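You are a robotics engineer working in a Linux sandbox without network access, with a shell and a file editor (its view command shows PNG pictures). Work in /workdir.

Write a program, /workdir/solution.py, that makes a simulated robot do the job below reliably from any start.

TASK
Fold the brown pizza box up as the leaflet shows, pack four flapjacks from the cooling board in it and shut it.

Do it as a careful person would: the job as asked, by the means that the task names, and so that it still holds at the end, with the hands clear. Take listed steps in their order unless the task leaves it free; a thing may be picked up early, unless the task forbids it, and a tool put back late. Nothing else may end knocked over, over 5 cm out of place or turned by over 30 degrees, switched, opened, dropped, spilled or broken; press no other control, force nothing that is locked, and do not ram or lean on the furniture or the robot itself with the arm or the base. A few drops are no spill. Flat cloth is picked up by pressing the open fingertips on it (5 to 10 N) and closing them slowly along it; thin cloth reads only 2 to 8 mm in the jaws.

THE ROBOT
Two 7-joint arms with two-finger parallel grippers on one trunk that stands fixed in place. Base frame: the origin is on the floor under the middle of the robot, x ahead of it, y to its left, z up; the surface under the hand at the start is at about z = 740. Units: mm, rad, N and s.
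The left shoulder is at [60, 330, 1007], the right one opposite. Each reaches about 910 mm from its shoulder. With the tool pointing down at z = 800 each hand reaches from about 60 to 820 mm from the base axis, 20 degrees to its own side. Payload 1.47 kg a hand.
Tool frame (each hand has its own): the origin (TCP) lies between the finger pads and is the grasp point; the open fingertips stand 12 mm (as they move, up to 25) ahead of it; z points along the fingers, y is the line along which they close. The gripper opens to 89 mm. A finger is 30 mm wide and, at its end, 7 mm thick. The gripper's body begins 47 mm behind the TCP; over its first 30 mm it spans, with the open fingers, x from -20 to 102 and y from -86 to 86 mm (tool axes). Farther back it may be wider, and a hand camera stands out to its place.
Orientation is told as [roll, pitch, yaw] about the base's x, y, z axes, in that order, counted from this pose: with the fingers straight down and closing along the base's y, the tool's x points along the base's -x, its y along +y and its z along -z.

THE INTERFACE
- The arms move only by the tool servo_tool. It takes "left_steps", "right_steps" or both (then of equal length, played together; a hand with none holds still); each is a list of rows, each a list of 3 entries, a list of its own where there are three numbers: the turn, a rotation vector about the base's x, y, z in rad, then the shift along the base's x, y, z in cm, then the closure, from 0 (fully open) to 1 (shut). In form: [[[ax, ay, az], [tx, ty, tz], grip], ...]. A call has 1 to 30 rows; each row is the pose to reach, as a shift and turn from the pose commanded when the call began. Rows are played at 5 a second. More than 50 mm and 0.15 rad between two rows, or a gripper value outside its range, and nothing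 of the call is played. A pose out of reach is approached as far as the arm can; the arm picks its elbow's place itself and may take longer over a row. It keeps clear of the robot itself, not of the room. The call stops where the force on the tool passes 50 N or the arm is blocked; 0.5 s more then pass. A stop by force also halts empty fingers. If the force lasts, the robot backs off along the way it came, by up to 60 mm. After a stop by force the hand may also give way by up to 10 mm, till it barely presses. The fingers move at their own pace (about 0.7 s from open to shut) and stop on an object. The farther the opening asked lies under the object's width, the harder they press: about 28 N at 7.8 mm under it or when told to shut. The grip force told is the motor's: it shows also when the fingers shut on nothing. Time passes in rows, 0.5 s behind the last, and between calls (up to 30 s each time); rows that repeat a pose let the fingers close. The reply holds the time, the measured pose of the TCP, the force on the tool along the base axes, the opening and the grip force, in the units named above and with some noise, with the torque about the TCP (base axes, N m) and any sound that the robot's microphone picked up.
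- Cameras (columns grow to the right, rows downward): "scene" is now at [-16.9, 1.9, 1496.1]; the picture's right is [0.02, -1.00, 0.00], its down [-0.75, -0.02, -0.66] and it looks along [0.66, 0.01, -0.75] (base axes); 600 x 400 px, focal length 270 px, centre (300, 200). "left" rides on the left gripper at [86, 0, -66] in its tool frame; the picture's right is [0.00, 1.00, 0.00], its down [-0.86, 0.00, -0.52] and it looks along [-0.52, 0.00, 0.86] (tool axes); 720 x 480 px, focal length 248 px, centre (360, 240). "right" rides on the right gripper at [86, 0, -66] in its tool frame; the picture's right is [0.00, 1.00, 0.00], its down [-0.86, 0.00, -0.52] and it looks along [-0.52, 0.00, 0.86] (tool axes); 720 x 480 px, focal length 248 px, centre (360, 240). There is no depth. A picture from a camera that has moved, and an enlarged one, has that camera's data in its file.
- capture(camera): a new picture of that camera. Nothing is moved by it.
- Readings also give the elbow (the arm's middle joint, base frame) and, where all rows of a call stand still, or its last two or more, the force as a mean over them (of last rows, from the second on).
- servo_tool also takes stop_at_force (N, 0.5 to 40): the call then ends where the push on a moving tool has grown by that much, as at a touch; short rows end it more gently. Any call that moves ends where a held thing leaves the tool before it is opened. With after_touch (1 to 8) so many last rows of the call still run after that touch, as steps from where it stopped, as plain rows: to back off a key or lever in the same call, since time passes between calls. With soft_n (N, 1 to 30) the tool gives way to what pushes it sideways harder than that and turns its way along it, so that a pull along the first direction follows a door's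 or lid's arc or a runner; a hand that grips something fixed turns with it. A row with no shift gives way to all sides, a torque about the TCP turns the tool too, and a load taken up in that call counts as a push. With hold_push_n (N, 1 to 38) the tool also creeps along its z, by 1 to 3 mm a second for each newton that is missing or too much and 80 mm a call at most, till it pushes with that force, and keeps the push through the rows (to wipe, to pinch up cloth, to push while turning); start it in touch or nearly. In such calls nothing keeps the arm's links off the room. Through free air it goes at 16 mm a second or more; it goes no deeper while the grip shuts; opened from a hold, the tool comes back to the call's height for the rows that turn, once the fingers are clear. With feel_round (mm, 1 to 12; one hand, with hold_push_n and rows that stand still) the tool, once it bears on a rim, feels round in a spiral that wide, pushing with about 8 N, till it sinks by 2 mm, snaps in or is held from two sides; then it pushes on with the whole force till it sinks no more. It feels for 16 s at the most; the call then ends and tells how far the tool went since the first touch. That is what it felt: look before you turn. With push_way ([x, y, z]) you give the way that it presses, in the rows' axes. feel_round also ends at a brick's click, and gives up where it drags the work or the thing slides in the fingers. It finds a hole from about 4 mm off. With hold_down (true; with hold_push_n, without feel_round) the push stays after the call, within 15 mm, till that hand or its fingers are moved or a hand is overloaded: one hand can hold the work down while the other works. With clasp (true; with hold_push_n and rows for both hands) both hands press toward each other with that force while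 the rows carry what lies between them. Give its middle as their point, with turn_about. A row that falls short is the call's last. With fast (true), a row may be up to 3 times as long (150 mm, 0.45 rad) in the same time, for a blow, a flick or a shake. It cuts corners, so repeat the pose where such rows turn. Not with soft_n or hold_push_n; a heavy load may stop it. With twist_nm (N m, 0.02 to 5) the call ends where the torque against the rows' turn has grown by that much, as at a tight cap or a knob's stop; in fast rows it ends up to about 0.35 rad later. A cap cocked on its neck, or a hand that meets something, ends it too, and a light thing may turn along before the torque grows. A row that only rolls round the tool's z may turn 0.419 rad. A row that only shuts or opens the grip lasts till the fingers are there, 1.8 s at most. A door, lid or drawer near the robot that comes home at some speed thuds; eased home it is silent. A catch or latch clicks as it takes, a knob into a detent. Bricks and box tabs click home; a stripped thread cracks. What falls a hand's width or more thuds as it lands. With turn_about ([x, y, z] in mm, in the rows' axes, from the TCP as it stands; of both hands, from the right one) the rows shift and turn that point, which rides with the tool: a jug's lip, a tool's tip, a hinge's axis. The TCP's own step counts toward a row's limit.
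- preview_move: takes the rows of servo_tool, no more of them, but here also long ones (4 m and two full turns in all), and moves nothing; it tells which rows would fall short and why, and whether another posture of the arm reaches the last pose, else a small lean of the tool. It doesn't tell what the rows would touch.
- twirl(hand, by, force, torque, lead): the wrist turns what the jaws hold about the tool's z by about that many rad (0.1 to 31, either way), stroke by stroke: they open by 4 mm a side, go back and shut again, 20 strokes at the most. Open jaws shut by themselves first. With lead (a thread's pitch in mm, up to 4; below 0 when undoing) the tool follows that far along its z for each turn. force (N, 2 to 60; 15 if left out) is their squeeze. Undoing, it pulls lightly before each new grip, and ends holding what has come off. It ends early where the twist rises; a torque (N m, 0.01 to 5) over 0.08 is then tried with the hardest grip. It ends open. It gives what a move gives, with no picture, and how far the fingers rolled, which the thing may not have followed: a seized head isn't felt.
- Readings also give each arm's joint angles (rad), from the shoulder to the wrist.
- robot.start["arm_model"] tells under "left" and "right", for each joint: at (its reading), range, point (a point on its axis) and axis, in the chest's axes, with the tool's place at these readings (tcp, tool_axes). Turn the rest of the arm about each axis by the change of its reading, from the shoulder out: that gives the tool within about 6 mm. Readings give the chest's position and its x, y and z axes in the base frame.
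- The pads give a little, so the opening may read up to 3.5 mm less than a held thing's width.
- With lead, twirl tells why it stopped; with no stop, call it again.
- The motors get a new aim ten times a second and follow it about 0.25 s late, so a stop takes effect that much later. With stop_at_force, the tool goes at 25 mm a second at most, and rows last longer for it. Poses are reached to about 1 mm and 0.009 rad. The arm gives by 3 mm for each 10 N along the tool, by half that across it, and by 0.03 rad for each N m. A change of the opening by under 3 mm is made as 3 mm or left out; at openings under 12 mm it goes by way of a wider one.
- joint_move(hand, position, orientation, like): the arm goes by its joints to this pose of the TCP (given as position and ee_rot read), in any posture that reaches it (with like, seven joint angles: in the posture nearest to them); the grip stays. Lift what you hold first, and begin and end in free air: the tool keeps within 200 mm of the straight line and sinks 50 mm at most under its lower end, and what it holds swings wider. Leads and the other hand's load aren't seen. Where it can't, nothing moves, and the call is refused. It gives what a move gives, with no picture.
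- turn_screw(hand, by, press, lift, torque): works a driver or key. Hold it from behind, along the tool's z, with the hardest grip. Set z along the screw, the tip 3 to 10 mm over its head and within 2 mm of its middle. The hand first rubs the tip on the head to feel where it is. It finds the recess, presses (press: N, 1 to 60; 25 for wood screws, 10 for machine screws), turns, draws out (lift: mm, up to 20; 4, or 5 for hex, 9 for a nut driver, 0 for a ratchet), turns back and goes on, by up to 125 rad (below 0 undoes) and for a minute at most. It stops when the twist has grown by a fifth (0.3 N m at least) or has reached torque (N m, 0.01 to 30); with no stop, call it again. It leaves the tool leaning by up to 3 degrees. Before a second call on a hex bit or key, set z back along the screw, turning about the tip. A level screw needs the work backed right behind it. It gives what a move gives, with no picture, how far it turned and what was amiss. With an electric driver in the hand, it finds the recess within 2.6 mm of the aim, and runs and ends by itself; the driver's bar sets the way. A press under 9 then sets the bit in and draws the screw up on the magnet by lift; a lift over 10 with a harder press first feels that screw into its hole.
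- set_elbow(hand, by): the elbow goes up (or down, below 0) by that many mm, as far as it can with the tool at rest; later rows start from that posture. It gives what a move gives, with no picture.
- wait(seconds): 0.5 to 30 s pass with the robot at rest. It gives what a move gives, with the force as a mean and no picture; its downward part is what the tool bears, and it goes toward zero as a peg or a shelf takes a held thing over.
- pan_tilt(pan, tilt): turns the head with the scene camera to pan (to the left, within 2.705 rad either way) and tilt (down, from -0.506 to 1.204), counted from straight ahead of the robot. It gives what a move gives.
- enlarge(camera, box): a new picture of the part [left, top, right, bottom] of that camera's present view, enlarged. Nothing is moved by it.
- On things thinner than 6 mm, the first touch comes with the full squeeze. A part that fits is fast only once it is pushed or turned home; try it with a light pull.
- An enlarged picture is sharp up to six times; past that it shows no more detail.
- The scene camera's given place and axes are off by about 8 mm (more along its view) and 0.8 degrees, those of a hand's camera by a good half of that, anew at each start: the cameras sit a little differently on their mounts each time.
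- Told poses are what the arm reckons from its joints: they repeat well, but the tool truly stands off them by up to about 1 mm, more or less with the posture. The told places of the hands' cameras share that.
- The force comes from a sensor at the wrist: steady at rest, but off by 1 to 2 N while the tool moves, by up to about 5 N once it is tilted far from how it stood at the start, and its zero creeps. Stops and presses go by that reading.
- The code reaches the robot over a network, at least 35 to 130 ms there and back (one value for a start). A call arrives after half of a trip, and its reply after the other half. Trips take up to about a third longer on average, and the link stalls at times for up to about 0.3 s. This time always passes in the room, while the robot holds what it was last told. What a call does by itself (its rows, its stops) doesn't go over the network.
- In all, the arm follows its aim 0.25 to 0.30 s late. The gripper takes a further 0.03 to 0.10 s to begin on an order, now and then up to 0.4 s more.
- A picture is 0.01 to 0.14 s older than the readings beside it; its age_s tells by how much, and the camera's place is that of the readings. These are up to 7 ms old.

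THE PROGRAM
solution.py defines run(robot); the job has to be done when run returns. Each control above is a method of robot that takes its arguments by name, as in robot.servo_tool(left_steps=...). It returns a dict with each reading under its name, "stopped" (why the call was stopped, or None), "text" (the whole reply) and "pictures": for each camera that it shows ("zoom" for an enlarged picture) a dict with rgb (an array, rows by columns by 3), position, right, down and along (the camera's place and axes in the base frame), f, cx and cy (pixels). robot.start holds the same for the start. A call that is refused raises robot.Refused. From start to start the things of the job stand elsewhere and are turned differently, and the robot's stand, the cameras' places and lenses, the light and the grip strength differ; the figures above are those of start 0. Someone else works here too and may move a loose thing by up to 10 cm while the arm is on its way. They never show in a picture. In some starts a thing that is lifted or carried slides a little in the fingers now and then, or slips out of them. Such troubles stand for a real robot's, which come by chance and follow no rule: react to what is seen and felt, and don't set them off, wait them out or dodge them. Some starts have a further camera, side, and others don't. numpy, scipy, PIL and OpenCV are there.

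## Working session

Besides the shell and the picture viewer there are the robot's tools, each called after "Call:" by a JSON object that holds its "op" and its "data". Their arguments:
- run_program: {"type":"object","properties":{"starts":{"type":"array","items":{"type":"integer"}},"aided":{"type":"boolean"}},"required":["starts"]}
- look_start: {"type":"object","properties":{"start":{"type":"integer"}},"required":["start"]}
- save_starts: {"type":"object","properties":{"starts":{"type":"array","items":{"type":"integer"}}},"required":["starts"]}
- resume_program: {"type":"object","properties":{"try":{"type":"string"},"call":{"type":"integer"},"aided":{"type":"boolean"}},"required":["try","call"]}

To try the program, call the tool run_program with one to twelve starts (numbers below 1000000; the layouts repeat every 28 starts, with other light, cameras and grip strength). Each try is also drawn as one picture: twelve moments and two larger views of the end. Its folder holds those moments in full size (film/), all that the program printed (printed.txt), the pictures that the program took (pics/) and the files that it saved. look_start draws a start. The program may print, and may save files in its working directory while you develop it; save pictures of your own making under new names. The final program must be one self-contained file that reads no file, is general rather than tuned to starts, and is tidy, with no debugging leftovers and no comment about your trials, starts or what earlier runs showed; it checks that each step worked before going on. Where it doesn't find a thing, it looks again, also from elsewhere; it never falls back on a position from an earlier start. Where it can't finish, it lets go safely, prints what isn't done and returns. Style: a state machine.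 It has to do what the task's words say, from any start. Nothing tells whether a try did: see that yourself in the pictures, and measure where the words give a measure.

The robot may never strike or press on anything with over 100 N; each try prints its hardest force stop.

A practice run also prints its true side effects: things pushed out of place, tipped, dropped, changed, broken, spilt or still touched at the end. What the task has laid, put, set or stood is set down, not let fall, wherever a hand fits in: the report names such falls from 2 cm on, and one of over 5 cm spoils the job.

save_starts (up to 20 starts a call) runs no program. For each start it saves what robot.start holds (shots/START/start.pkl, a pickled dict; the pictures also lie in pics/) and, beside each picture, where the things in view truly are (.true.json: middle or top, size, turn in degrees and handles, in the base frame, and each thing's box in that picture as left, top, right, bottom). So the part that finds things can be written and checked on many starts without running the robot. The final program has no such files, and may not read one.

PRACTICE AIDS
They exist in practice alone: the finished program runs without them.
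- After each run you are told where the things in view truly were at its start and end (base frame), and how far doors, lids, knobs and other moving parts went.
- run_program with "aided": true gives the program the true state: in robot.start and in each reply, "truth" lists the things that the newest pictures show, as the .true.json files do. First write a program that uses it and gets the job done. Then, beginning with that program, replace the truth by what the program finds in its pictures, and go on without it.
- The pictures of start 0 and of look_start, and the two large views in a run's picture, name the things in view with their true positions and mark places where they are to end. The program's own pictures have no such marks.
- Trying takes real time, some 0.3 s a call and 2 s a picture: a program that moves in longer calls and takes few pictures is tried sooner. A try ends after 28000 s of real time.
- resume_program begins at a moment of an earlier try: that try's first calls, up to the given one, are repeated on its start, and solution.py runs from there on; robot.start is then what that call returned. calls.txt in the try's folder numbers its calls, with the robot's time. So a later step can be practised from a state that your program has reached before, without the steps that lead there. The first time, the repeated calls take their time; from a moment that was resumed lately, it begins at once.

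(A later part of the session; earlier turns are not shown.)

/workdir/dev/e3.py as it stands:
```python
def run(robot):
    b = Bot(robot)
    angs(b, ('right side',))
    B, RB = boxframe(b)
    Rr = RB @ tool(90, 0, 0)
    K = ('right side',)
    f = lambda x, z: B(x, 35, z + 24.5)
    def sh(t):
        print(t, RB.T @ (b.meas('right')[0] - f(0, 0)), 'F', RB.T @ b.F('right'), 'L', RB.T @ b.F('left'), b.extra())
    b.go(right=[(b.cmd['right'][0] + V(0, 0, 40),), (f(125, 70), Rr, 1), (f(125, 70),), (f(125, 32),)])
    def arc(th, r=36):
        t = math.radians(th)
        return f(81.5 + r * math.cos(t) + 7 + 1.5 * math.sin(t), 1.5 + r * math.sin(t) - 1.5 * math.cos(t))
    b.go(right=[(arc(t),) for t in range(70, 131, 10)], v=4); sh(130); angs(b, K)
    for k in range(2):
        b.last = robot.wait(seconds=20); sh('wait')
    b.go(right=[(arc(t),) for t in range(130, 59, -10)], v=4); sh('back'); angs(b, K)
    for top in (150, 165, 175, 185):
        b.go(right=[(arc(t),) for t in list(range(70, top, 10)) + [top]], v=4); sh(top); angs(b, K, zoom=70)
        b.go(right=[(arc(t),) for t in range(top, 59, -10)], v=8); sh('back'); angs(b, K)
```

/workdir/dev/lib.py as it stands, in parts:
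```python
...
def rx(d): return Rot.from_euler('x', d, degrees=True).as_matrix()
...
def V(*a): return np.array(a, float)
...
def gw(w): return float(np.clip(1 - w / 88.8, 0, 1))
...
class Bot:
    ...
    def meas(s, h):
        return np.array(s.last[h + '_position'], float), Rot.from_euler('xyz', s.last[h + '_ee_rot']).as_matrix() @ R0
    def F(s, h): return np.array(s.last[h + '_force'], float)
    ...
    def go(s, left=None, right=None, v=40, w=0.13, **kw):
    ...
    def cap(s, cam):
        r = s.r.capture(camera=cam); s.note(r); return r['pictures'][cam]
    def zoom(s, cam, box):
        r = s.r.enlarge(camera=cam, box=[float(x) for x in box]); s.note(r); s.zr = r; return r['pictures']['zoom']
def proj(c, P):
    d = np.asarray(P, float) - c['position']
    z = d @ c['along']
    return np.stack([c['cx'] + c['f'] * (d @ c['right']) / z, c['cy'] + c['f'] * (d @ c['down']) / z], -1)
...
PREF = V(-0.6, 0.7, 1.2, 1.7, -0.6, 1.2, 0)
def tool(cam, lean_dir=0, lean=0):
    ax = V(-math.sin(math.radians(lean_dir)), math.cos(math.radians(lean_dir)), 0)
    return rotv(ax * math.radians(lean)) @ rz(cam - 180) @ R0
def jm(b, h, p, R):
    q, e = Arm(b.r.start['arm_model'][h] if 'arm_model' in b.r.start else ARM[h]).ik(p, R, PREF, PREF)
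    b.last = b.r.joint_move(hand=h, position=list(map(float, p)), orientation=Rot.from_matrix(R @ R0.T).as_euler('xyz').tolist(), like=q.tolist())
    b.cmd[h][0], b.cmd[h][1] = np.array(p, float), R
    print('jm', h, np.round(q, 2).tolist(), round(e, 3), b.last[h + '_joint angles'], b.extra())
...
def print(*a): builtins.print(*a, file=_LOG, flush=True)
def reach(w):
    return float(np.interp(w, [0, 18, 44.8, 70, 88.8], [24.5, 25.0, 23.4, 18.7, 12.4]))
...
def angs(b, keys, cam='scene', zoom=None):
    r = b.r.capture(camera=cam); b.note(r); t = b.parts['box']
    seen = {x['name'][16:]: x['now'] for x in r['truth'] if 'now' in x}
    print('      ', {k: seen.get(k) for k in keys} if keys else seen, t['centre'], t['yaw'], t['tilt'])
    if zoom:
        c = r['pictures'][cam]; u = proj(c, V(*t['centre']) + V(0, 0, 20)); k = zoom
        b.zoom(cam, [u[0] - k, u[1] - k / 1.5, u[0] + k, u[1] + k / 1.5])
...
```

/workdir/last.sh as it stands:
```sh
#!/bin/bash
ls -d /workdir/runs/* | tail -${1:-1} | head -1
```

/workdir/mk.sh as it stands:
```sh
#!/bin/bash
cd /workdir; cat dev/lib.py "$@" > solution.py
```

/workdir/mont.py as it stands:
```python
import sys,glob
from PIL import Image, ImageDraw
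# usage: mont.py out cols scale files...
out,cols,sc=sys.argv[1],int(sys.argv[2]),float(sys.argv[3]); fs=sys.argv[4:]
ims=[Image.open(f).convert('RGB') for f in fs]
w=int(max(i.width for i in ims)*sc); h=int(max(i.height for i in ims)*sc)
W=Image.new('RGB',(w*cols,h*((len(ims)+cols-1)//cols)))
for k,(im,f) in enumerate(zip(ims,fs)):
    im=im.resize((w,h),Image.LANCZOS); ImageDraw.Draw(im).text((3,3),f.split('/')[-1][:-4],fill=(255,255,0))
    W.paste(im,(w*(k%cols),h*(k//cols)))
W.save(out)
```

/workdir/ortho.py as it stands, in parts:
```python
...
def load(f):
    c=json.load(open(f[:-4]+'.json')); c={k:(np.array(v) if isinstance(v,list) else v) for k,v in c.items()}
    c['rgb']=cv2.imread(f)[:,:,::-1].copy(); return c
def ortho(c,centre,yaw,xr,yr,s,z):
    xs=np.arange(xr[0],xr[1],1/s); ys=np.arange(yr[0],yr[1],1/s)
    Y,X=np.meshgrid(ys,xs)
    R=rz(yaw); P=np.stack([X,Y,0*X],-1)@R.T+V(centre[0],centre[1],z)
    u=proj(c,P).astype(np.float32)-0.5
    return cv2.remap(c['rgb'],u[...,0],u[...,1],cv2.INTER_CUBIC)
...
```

```bash
cd /workdir; R=$(./last.sh); cat $R/log.txt | cut -c1-170;  python3 mont.py pics/m.png 2 0.8 $R/pics/*zoom.png
```

```text
       {'right side': 65.8} [595.0, -183.0, 741.0] -179.0 0
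130 [66.6  0.2 29.6] F [2.9 0.1 0.8] L [-2.3 -2.3 31.7] 
       {'right side': 129.8} [595.0, -183.0, 741.0] -179.0 0
wait [66.6  0.5 29.8] F [1.8 0.4 1.1] L [-2.2 -2.2 31.5] 
wait [66.6  0.6 29.8] F [1.5 1.5 1.2] L [-1.9 -2.  31.5] 
back [107.9   0.1  31.4] F [0.4 0.3 0.3] L [-1.9 -2.  31.7] 
       {'right side': 77.1} [595.0, -184.0, 741.0] -179.0 0
150 [59.4  0.4 23.7] F [7.4 0.7 7.6] L [-2.5 -1.6 31.4] 
       {'right side': 141.3} [595.0, -184.0, 741.0] -179.0 0
back [107.4   0.1  32. ] F [0.4 0.4 0. ] L [-2.  -2.1 31.8] 
       {'right side': 80.0} [595.0, -184.0, 741.0] -179.0 0
165 [56.2  0.2 19.1] F [12.9  2.8 17.8] L [-2.9 -1.1 30.6] 
       {'right side': 148.6} [595.0, -184.0, 741.0] -179.0 0
back [105.    0.2  33.1] F [0.3 0.4 0.2] L [-2.1 -2.1 31.9] 
       {'right side': 84.1} [595.0, -184.0, 741.0] -179.0 0
175 [52.7  0.3 13.1] F [ 9.8  2.1 16.4] L [-2.6 -1.3 31. ] 
       {'right side': 160.2} [595.0, -184.0, 741.0] -179.0 0
back [104.5  -0.   33.5] F [0.1 0.4 0.1] L [-2.6 -1.6 31.5] 
       {'right side': 88.8} [595.0, -184.0, 741.0] -179.0 0
185 [52.4 -0.  11.9] F [14.5  3.6 28.2] L [-3.7 -0.6 30.4] 
       {'right side': 161.5} [595.0, -184.0, 741.0] -179.0 0
back [104.8   0.7  33. ] F [ 0.5  0.1 -0.3] L [-2.1 -1.9 32. ] 
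       {'right side': 92.4} [595.0, -184.0, 741.0] -179.0 0
```

View /workdir/pics/m.png

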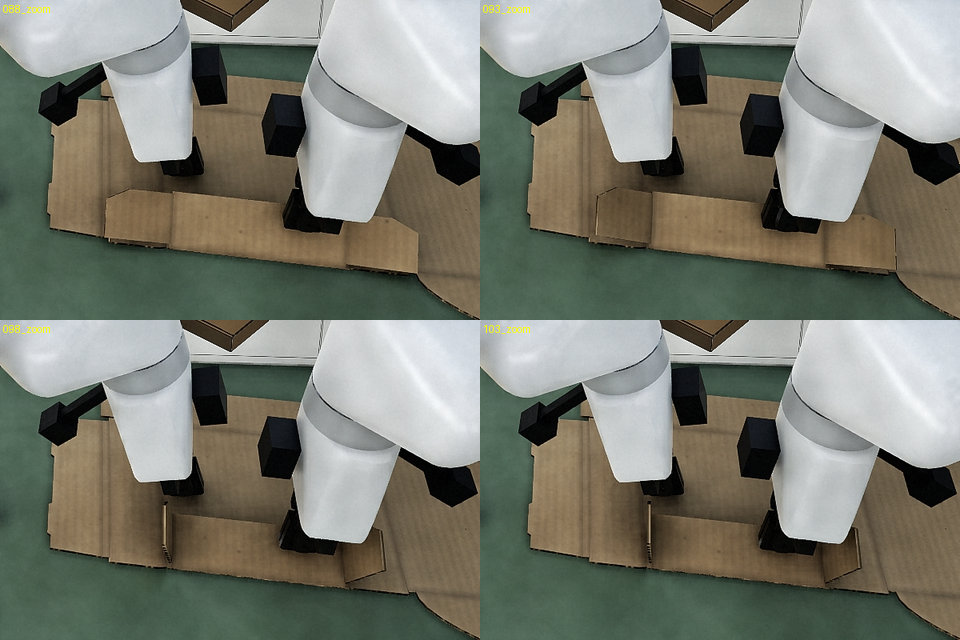

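```bash
cd /workdir; python3 - <<'E'
s=open('dev/e3.py').read()
a=s.index("    b.go(right=[(arc(t),) for t in range(70, 131, 10)]")
s=s[:a]+'''    for T in (1, 5, 10, 15, 30, 30, 60, 120):
        b.go(right=[(arc(t),) for t in list(range(70, 131, 10)) + [134]], v=6); sh(130); angs(b, K + ('right front ear',))
        while T > 0:
            b.last = robot.wait(seconds=min(T, 30)); T -= 30
        sh('wait')
        b.go(right=[(arc(t),) for t in range(130, 59, -10)], v=8); angs(b, K)
    b.last = robot.wait(seconds=30); angs(b, K)
    b.last = robot.wait(seconds=30); angs(b, K)
'''
open('dev/e3.py','w').write(s)
E
./mk.sh dev/e3.py
```

```text
(no output)
```

Call:
{"op": "resume_program", "data": {"try": "012_start15", "call": 60, "aided": true}}

```text
start 15: the program ran to its end; ended at 491 s after 50 calls; force stops 0; side effects: bake box is still touched; picture: runs/014_start15/film.png
truly, at the start (base frame, mm): brown pizza box middle [583.0, -182.0, 741.0], turned 177.0 degrees; flapjack middle [599.0, 164.0, 759.0], turned 126.0 degrees; brown pizza box inside top [583.0, -184.0, 743.0], turned 177.0 degrees; flapjack middle [733.0, 242.0, 759.0], turned 123.0 degrees; flapjack middle [545.0, 105.0, 759.0], turned 119.0 degrees; flapjack middle [678.0, 182.0, 759.0], turned 116.0 degrees; cooling board middle [639.0, 174.0, 745.0], turned 120.0 degrees; brown pizza box right side middle [477.0, -177.0, 741.0], turned to -0.0 degrees (shut 90.0, open 0.0); brown pizza box right back ear middle [473.0, -277.0, 741.0], turned to 0.0 degrees (shut 90.0, open 0.0); brown pizza box right front ear middle [483.0, -75.0, 741.0], turned to -0.0 degrees (shut 90.0, open 0.0); brown pizza box back wall middle [578.0, -283.0, 741.0], turned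 to -0.0 degrees (shut 90.0, open 0.0); brown pizza box inner wall middle [591.0, -28.0, 741.0], turned to 0.0 degrees (shut 90.0, open 0.0); brown pizza box right lid wing middle [478.0, -377.0, 741.0], turned to 0.0 degrees (shut 90.0, open 0.0); brown pizza box front wall middle [588.0, -82.0, 741.0], turned to -0.0 degrees (shut 90.0, open 0.0); brown pizza box wall top middle [589.0, -54.0, 741.0], turned to -0.0 degrees (shut 90.0, open 0.0); brown pizza box lid middle [573.0, -379.0, 741.0], turned to 0.0 degrees (shut 90.0, open 0.0)
truly, at the end (base frame, mm): brown pizza box middle [595.0, -184.0, 741.0], turned -178.0 degrees; flapjack middle [599.0, 164.0, 759.0], turned 126.0 degrees; brown pizza box inside top [595.0, -186.0, 743.0], turned -178.0 degrees; flapjack middle [733.0, 242.0, 759.0], turned 123.0 degrees; flapjack middle [545.0, 105.0, 759.0], turned 119.0 degrees; flapjack middle [678.0, 182.0, 759.0], turned 116.0 degrees; brown pizza box front wall middle [592.0, -84.0, 742.0], turned to 0.0 degrees (shut 90.0, open 0.0); brown pizza box right side middle [509.0, -187.0, 765.0], turned to 78.4 degrees (shut 90.0, open 0.0); brown pizza box wall top middle [591.0, -56.0, 742.0], turned to -0.0 degrees (shut 90.0, open 0.0); brown pizza box right back ear middle [511.0, -287.0, 765.0], turned to 0.0 degrees (shut 90.0, open 0.0); brown pizza box right front ear middle [506.0, -84.0, 765.0], turned to 0.0 degrees (shut 90.0, open 0.0); brown pizza box inner wall middle [591.0, -29.0, 742.0], turned to -0.0 degrees (shut 90.0, open 0.0); brown pizza box left front ear middle [698.0, -79.0, 742.0], turned to 0.0 degrees (shut 90.0, open 0.0); brown pizza box left side middle [700.0, -181.0, 742.0], turned to 0.0 degrees (shut 90.0, open 0.0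); brown pizza box back wall middle [598.0, -285.0, 741.0], turned to -0.0 degrees (shut 90.0, open 0.0); brown pizza box right lid wing middle [505.0, -386.0, 742.0], turned to 0.0 degrees (shut 90.0, open 0.0)
truly, parts that move: brown pizza box right side turns from 90 (shut) to 0 (open) degrees: -0 at the start, -0 to 132.4 on the way, 78.4 at the end; brown pizza box right back ear turns from 90 (shut) to 0 (open) degrees: 0 at the start, 0 to 0 on the way, 0 at the end; brown pizza box right front ear turns from 90 (shut) to 0 (open) degrees: -0 at the start, -0 to -0 on the way, 0 at the end; brown pizza box back wall turns from 90 (shut) to 0 (open) degrees: -0 at the start, -0 to -0 on the way, -0 at the end; brown pizza box inner wall turns from 90 (shut) to 0 (open) degrees: 0 at the start, 0 to 0 on the way, -0 at the end; brown pizza box right lid wing turns from 90 (shut) to 0 (open) degrees: 0 at the start, 0 to 0 on the way, 0 at the end; brown pizza box front wall turns from 90 (shut) to 0 (open) degrees: -0 at the start, -0 to -0 on the way, 0 at the end; brown pizza box wall top turns from 90 (shut) to 0 (open) degrees: -0 at the start, -0 to -0 on the way, -0 at the end
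```

```bash
cd /workdir; R=$(./last.sh); cat $R/log.txt | cut -c1-100
```

```text
       {'right side': 65.8} [595.0, -183.0, 741.0] -179.0 0
130 [65.1 -0.2 28.5] F [2.6 1.  0.9] L [-1.9 -2.4 31.8] 
       {'right side': 132.1, 'right front ear': 0.0} [595.0, -183.0, 741.0] -179.0 0
wait [65.3 -0.2 28.7] F [2.1 1.4 1.2] L [-2.1 -2.4 31.6] 
       {'right side': 76.2} [595.0, -183.0, 741.0] -179.0 0
130 [65.8 -0.4 28.6] F [2.3 1.6 1.5] L [-2.  -2.3 31.7] 
       {'right side': 131.7, 'right front ear': 0.0} [595.0, -183.0, 741.0] -179.0 0
wait [65.5 -0.4 28.4] F [1.6 1.4 1.3] L [-2.1 -2.2 31.5] 
       {'right side': 77.8} [595.0, -183.0, 741.0] -179.0 0
130 [65.3 -0.2 28.8] F [2.3 1.5 1.4] L [-2.  -2.2 31.4] 
       {'right side': 131.9, 'right front ear': 0.0} [595.0, -183.0, 741.0] -179.0 0
wait [65.4 -0.4 28.8] F [1.4 1.4 1.6] L [-2.2 -2.3 31.5] 
       {'right side': 78.2} [595.0, -183.0, 741.0] -179.0 0
130 [64.7 -0.  28.6] F [2.5 1.9 1.5] L [-1.9 -2.3 31.6] 
       {'right side': 132.4, 'right front ear': 0.0} [595.0, -183.0, 741.0] -179.0 0
wait [64.9 -0.5 28.8] F [1.6 1.4 1.6] L [-2.1 -2.1 31.6] 
       {'right side': 78.4} [595.0, -184.0, 741.0] -179.0 0
130 [65.3  0.1 28.6] F [2.8 0.9 0.7] L [-2.2 -2.1 31.5] 
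       {'right side': 131.8, 'right front ear': 0.0} [595.0, -184.0, 741.0] -179.0 0
wait [65.2 -0.3 29. ] F [1.8 1.4 1.4] L [-1.9 -2.  31.6] 
       {'right side': 78.4} [595.0, -184.0, 741.0] -179.0 0
130 [65.4 -0.3 28.8] F [2.7 1.1 0.5] L [-1.8 -1.8 31.4] 
       {'right side': 131.6, 'right front ear': 0.0} [595.0, -184.0, 741.0] -179.0 0
wait [65.2 -0.3 29. ] F [1.9 1.1 0.7] L [-1.9 -2.  31.5] 
       {'right side': 78.4} [595.0, -184.0, 741.0] -179.0 0
130 [65.5 -0.1 28.6] F [3.2 0.7 0.9] L [-2.  -1.8 31.3] 
       {'right side': 131.7, 'right front ear': 0.0} [595.0, -184.0, 741.0] -179.0 0
wait [65.4 -0.2 28.5] F [1.9 1.6 1.3] L [-1.6 -1.6 31.7] 
       {'right side': 78.4} [595.0, -184.0, 741.0] -179.0 0
130 [65.4 -0.1 28.4] F [2.3 0.3 0.8] L [-1.3 -2.  31.9] 
       {'right side': 131.8, 'right front ear': 0.0} [595.0, -184.0, 741.0] -179.0 0
wait [65.4 -0.2 28.4] F [1.7 1.4 1.1] L [-1.4 -1.5 32. ] 
       {'right side': 78.4} [595.0, -184.0, 741.0] -178.0 0
       {'right side': 78.4} [595.0, -184.0, 741.0] -178.0 0
       {'right side': 78.4} [595.0, -184.0, 741.0] -178.0 0
```

```bash
cd /workdir
cat > topd.py <<'E'
from ortho import *
W=np.zeros((4*330,7*330,3),np.uint8)
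for s in range(28):
    c=load(f'shots/{s}/pics/000_scene.png')
    im=ortho(c,(0,0),180,(-1200,-100),(-500,800),0.25,740)
    im=np.ascontiguousarray(im)
    for x in range(200,1200,200): cv2.line(im,(0,int((1200-x)/4)),(325,int((1200-x)/4)),(255,255,0) if x==600 else (160,160,160),1)
    for y in range(-600,500,200): cv2.line(im,(int((500-y)/4),0),(int((500-y)/4),275),(255,255,0) if y==0 else (160,160,160),1)
    cv2.putText(im,str(s),(3,20),0,0.7,(255,0,0),2)
    W[(s//7)*280:(s//7)*280+275,(s%7)*330:(s%7)*330+325]=im
cv2.imwrite('pics/m.png',W[:1120,:,::-1])
E
python3 topd.py
```

```text
(no output)
```

View /workdir/pics/m.png

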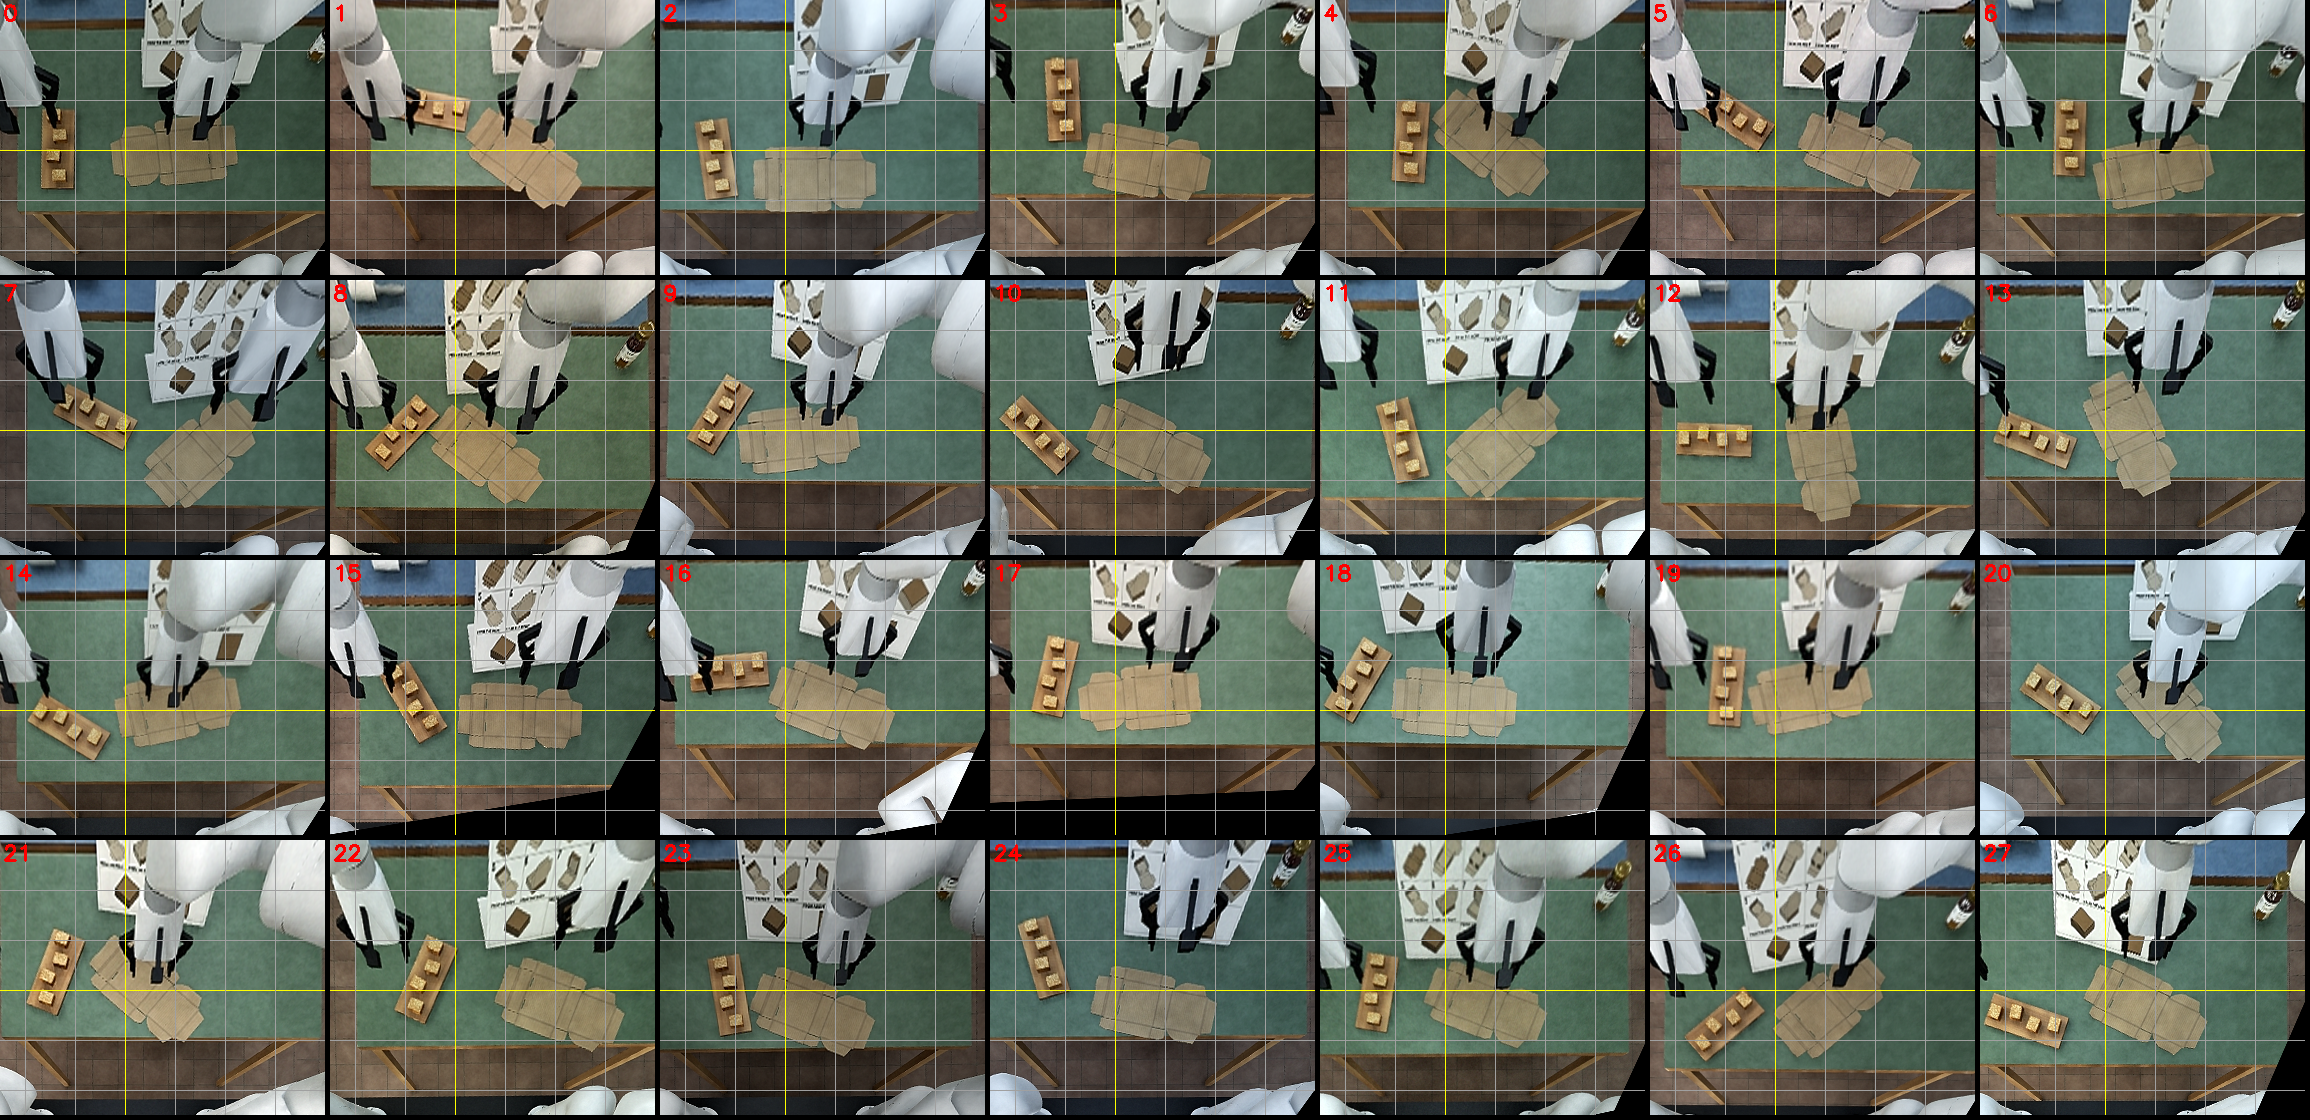

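```bash
cd /workdir
cat > dev/e4.py <<'E'
def run(robot):
    b = Bot(robot)
    jm(b, 'right', V(330, -300, 900), tool(-90))
    def probe(R, w, ds):
        x = 338
        b.go(right=[(V(300, -300, 850), R, gw(w))] * 2)
        for d in ds:
            z = 740 + reach(w) - d
            x0 = 322 - w / 2 - 0.45 * d
            b.go(right=[(V(x0, -300, max(z, b.cmd['right'][0][2])),), (V(x0, -300, z),)])
            b.go(right=[(V(365, -300, z),)], v=4, stop_at_force=2.5)
            print('w', w, 'd', round(740 + reach(w) - b.meas('right')[0][2], 1), 'x', b.meas('right')[0][0], b.F('right'))
        b.go(right=[(b.cmd['right'][0] - V(15, 0, 0),)])
    probe(tool(-90), 0, (2, 5, 12, 20, 28, 36, 44, 52))
    probe(tool(-90), 50, (5, 28, 36, 44, 52))
    b.go(right=[(V(280, -300, 850),)])
    probe(tool(-20, 0, 0) @ np.eye(3), 0, ()) 
    b.go(right=[(V(400, -250, 900), tool(-60), gw(50))])
    jm(b, 'right', V(420, -120, 900), tool(-90))
    jm(b, 'left', V(420, 60, 900), rx(-59) @ tool(90))
    c = b.cap('left')
    u = proj(c, V(420, -120, 930)); print(u, c['position'], c['along'])
    b.zoom('left', [u[0] - 135, u[1] - 90, u[0] + 135, u[1] + 90])
    b.go(right=[(None, None, 1)] * 2)
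    b.zoom('left', [u[0] - 135, u[1] - 90, u[0] + 135, u[1] + 90])
    b.go(right=[(None, tool(0), 1)])
    b.zoom('left', [u[0] - 135, u[1] - 90, u[0] + 135, u[1] + 90])
    b.go(right=[(V(300, -300, 900), tool(0), 1)])
E
sed -i "s/jm(b, 'left', V(420, 60, 900), rx(-59) @ tool(90))/Rl = rx(-59) @ tool(-90); print(Rl @ V(-0.516, 0, 0.857), Rl[:, 2]); Rl = rx(-90) @ tool(90); print(Rl @ V(-0.516, 0, 0.857), Rl[:, 2]); jm(b, 'left', V(420, 20, 880), Rl)/" dev/e4.py
./mk.sh dev/e4.py
```

```text
(no output)
```

Call:
{"op": "run_program", "data": {"starts": [0], "aided": true}}

```text
start 0: the program ran to its end; ended at 90 s after 44 calls; force stops 0; side effects: none; picture: runs/015_start0/film.png
truly, at the start (base frame, mm): brown pizza box middle [599.0, -243.0, 741.0], turned 6.0 degrees; flapjack middle [563.0, 287.0, 759.0], turned -95.0 degrees; brown pizza box inside top [598.0, -241.0, 743.0], turned 6.0 degrees; flapjack middle [717.0, 285.0, 759.0], turned -92.0 degrees; flapjack middle [485.0, 264.0, 759.0], turned -88.0 degrees; flapjack middle [639.0, 262.0, 759.0], turned -85.0 degrees; brown pizza box left back ear middle [483.0, -155.0, 741.0], turned to 0.0 degrees (shut 90.0, open 0.0); brown pizza box left lid wing middle [482.0, -55.0, 741.0], turned to 0.0 degrees (shut 90.0, open 0.0); brown pizza box left side middle [493.0, -255.0, 741.0], turned to -0.0 degrees (shut 90.0, open 0.0); brown pizza box back wall middle [588.0, -143.0, 741.0], turned to -0.0 degrees (shut 90.0, open 0.0); brown pizza box lid middle [577.0, -48.0, 741.0], turned to 0.0 degrees (shut 90.0, open 0.0); brown pizza box left front ear middle [505.0, -356.0, 741.0], turned to -0.0 degrees (shut 90.0, open 0.0); brown pizza box lid flap middle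 [567.0, 42.0, 741.0], turned to 0.0 degrees (shut 90.0, open 0.0); brown pizza box right back ear middle [692.0, -132.0, 741.0], turned to 0.0 degrees (shut 90.0, open 0.0); brown pizza box front wall middle [610.0, -343.0, 741.0], turned to -0.0 degrees (shut 90.0, open 0.0); brown pizza box right lid wing middle [672.0, -35.0, 741.0], turned to 0.0 degrees (shut 90.0, open 0.0)
truly, at the end (base frame, mm): brown pizza box middle [599.0, -243.0, 741.0], turned 6.0 degrees; flapjack middle [563.0, 287.0, 759.0], turned -95.0 degrees; brown pizza box inside top [598.0, -241.0, 743.0], turned 6.0 degrees; flapjack middle [717.0, 285.0, 759.0], turned -92.0 degrees; flapjack middle [639.0, 262.0, 759.0], turned -85.0 degrees; brown pizza box left lid wing middle [482.0, -55.0, 741.0], turned to 0.0 degrees (shut 90.0, open 0.0); brown pizza box lid flap middle [567.0, 42.0, 741.0], turned to 0.0 degrees (shut 90.0, open 0.0); brown pizza box lid middle [577.0, -48.0, 741.0], turned to 0.0 degrees (shut 90.0, open 0.0); brown pizza box left back ear middle [483.0, -155.0, 741.0], turned to 0.0 degrees (shut 90.0, open 0.0); brown pizza box left side middle [493.0, -255.0, 741.0], turned to -0.0 degrees (shut 90.0, open 0.0); brown pizza box left front ear middle [505.0, -356.0, 741.0], turned to -0.0 degrees (shut 90.0, open 0.0); brown pizza box back wall middle [588.0, -143.0, 741.0], turned to -0.0 degrees (shut 90.0, open 0.0); brown pizza box right lid wing middle [672.0, -35.0, 741.0], turned to 0.0 degrees (shut 90.0, open 0.0); cooling board middle [601.0, 275.0, 745.0], turned -91.0 degrees; brown pizza box right back ear middle [692.0, -132.0, 741.0], turned to 0.0 degrees (shut 90.0, open 0.0); brown pizza box front wall middle [610.0, -343.0, 741.0], turned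 to -0.0 degrees (shut 90.0, open 0.0)
truly, parts that move: brown pizza box left back ear turns from 90 (shut) to 0 (open) degrees: 0 at the start, 0 to 0 on the way, 0 at the end; brown pizza box left lid wing turns from 90 (shut) to 0 (open) degrees: 0 at the start, 0 to 0 on the way, 0 at the end; brown pizza box left side turns from 90 (shut) to 0 (open) degrees: -0 at the start, -0 to -0 on the way, -0 at the end; brown pizza box back wall turns from 90 (shut) to 0 (open) degrees: -0 at the start, -0 to -0 on the way, -0 at the end; brown pizza box lid turns from 90 (shut) to 0 (open) degrees: 0 at the start, 0 to 0 on the way, 0 at the end; brown pizza box left front ear turns from 90 (shut) to 0 (open) degrees: -0 at the start, -0 to -0 on the way, -0 at the end; brown pizza box lid flap turns from 90 (shut) to 0 (open) degrees: 0 at the start, 0 to 0 on the way, 0 at the end; brown pizza box right back ear turns from 90 (shut) to 0 (open) degrees: 0 at the start, 0 to 0 on the way, 0 at the end
```

```bash
cd /workdir; R=$(./last.sh); grep -v stopped $R/log.txt | cut -c1-170;  python3 mont.py pics/m.png 2 1 $R/pics/*zoom.png
```

```text
jm right [-1.74, 1.41, 2.11, 2.69, -1.02, 1.65, 2.59] 0.0 [-1.768, 1.375, 2.114, 2.7, -1.0, 1.607, 2.573] 
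w 0 d 2.5 x 353.4 [-1.3 -0.2  0.2]
w 0 d 4.7 x 353.4 [-0.9 -0.2  0.2]
w 0 d 12.0 x 346.9 [-0.9 -0.3  0.6]
w 0 d 19.8 x 346.9 [-0.8 -1.   0.7]
w 0 d 27.6 x 346.7 [-0.1 -0.3 -0.3]
w 0 d 36.2 x 346.8 [-0.2 -0.3  0.4]
w 0 d 43.9 x 343.3 [ 0.  -0.5  0.2]
w 0 d 51.8 x 335.3 [ 0.  -0.3 -0.2]
w 50 d 6.1 x 328.0 [-1.  -0.8 -0.7]
w 50 d 28.0 x 321.3 [-0.5 -0.4  0. ]
w 50 d 30.2 x 321.2 [-0.9 -0.4 -0.2]
   stops so far: 1
w 50 d 43.7 x 317.3 [-0.1 -0.6 -0.4]
w 50 d 44.3 x 316.5 [ 0.2 -0.4 -0.8]
   stops so far: 2
   stops so far: 2
   stops so far: 2
   stops so far: 2
   stops so far: 2
jm right [-0.47, -0.16, 0.98, 2.34, 0.17, 0.9, 1.97] 0.0 [-0.45, -0.155, 0.962, 2.342, 0.162, 0.895, 1.974] stops so far: 2
[-0.  -0.5 -0.9] [ 0.  -0.9 -0.5]
[ 0.  -0.9  0.5] [ 0. -1. -0.]
jm left [-1.21, 1.68, 1.26, 2.55, 0.05, 0.22, 1.19] 0.0 [-1.213, 1.669, 1.265, 2.552, 0.098, 0.218, 1.155] stops so far: 2
[359.5 251.3] [419.5  84.9 792.7] [ 0.  -0.9  0.5]
   stops so far: 2
   stops so far: 2
   stops so far: 2
```

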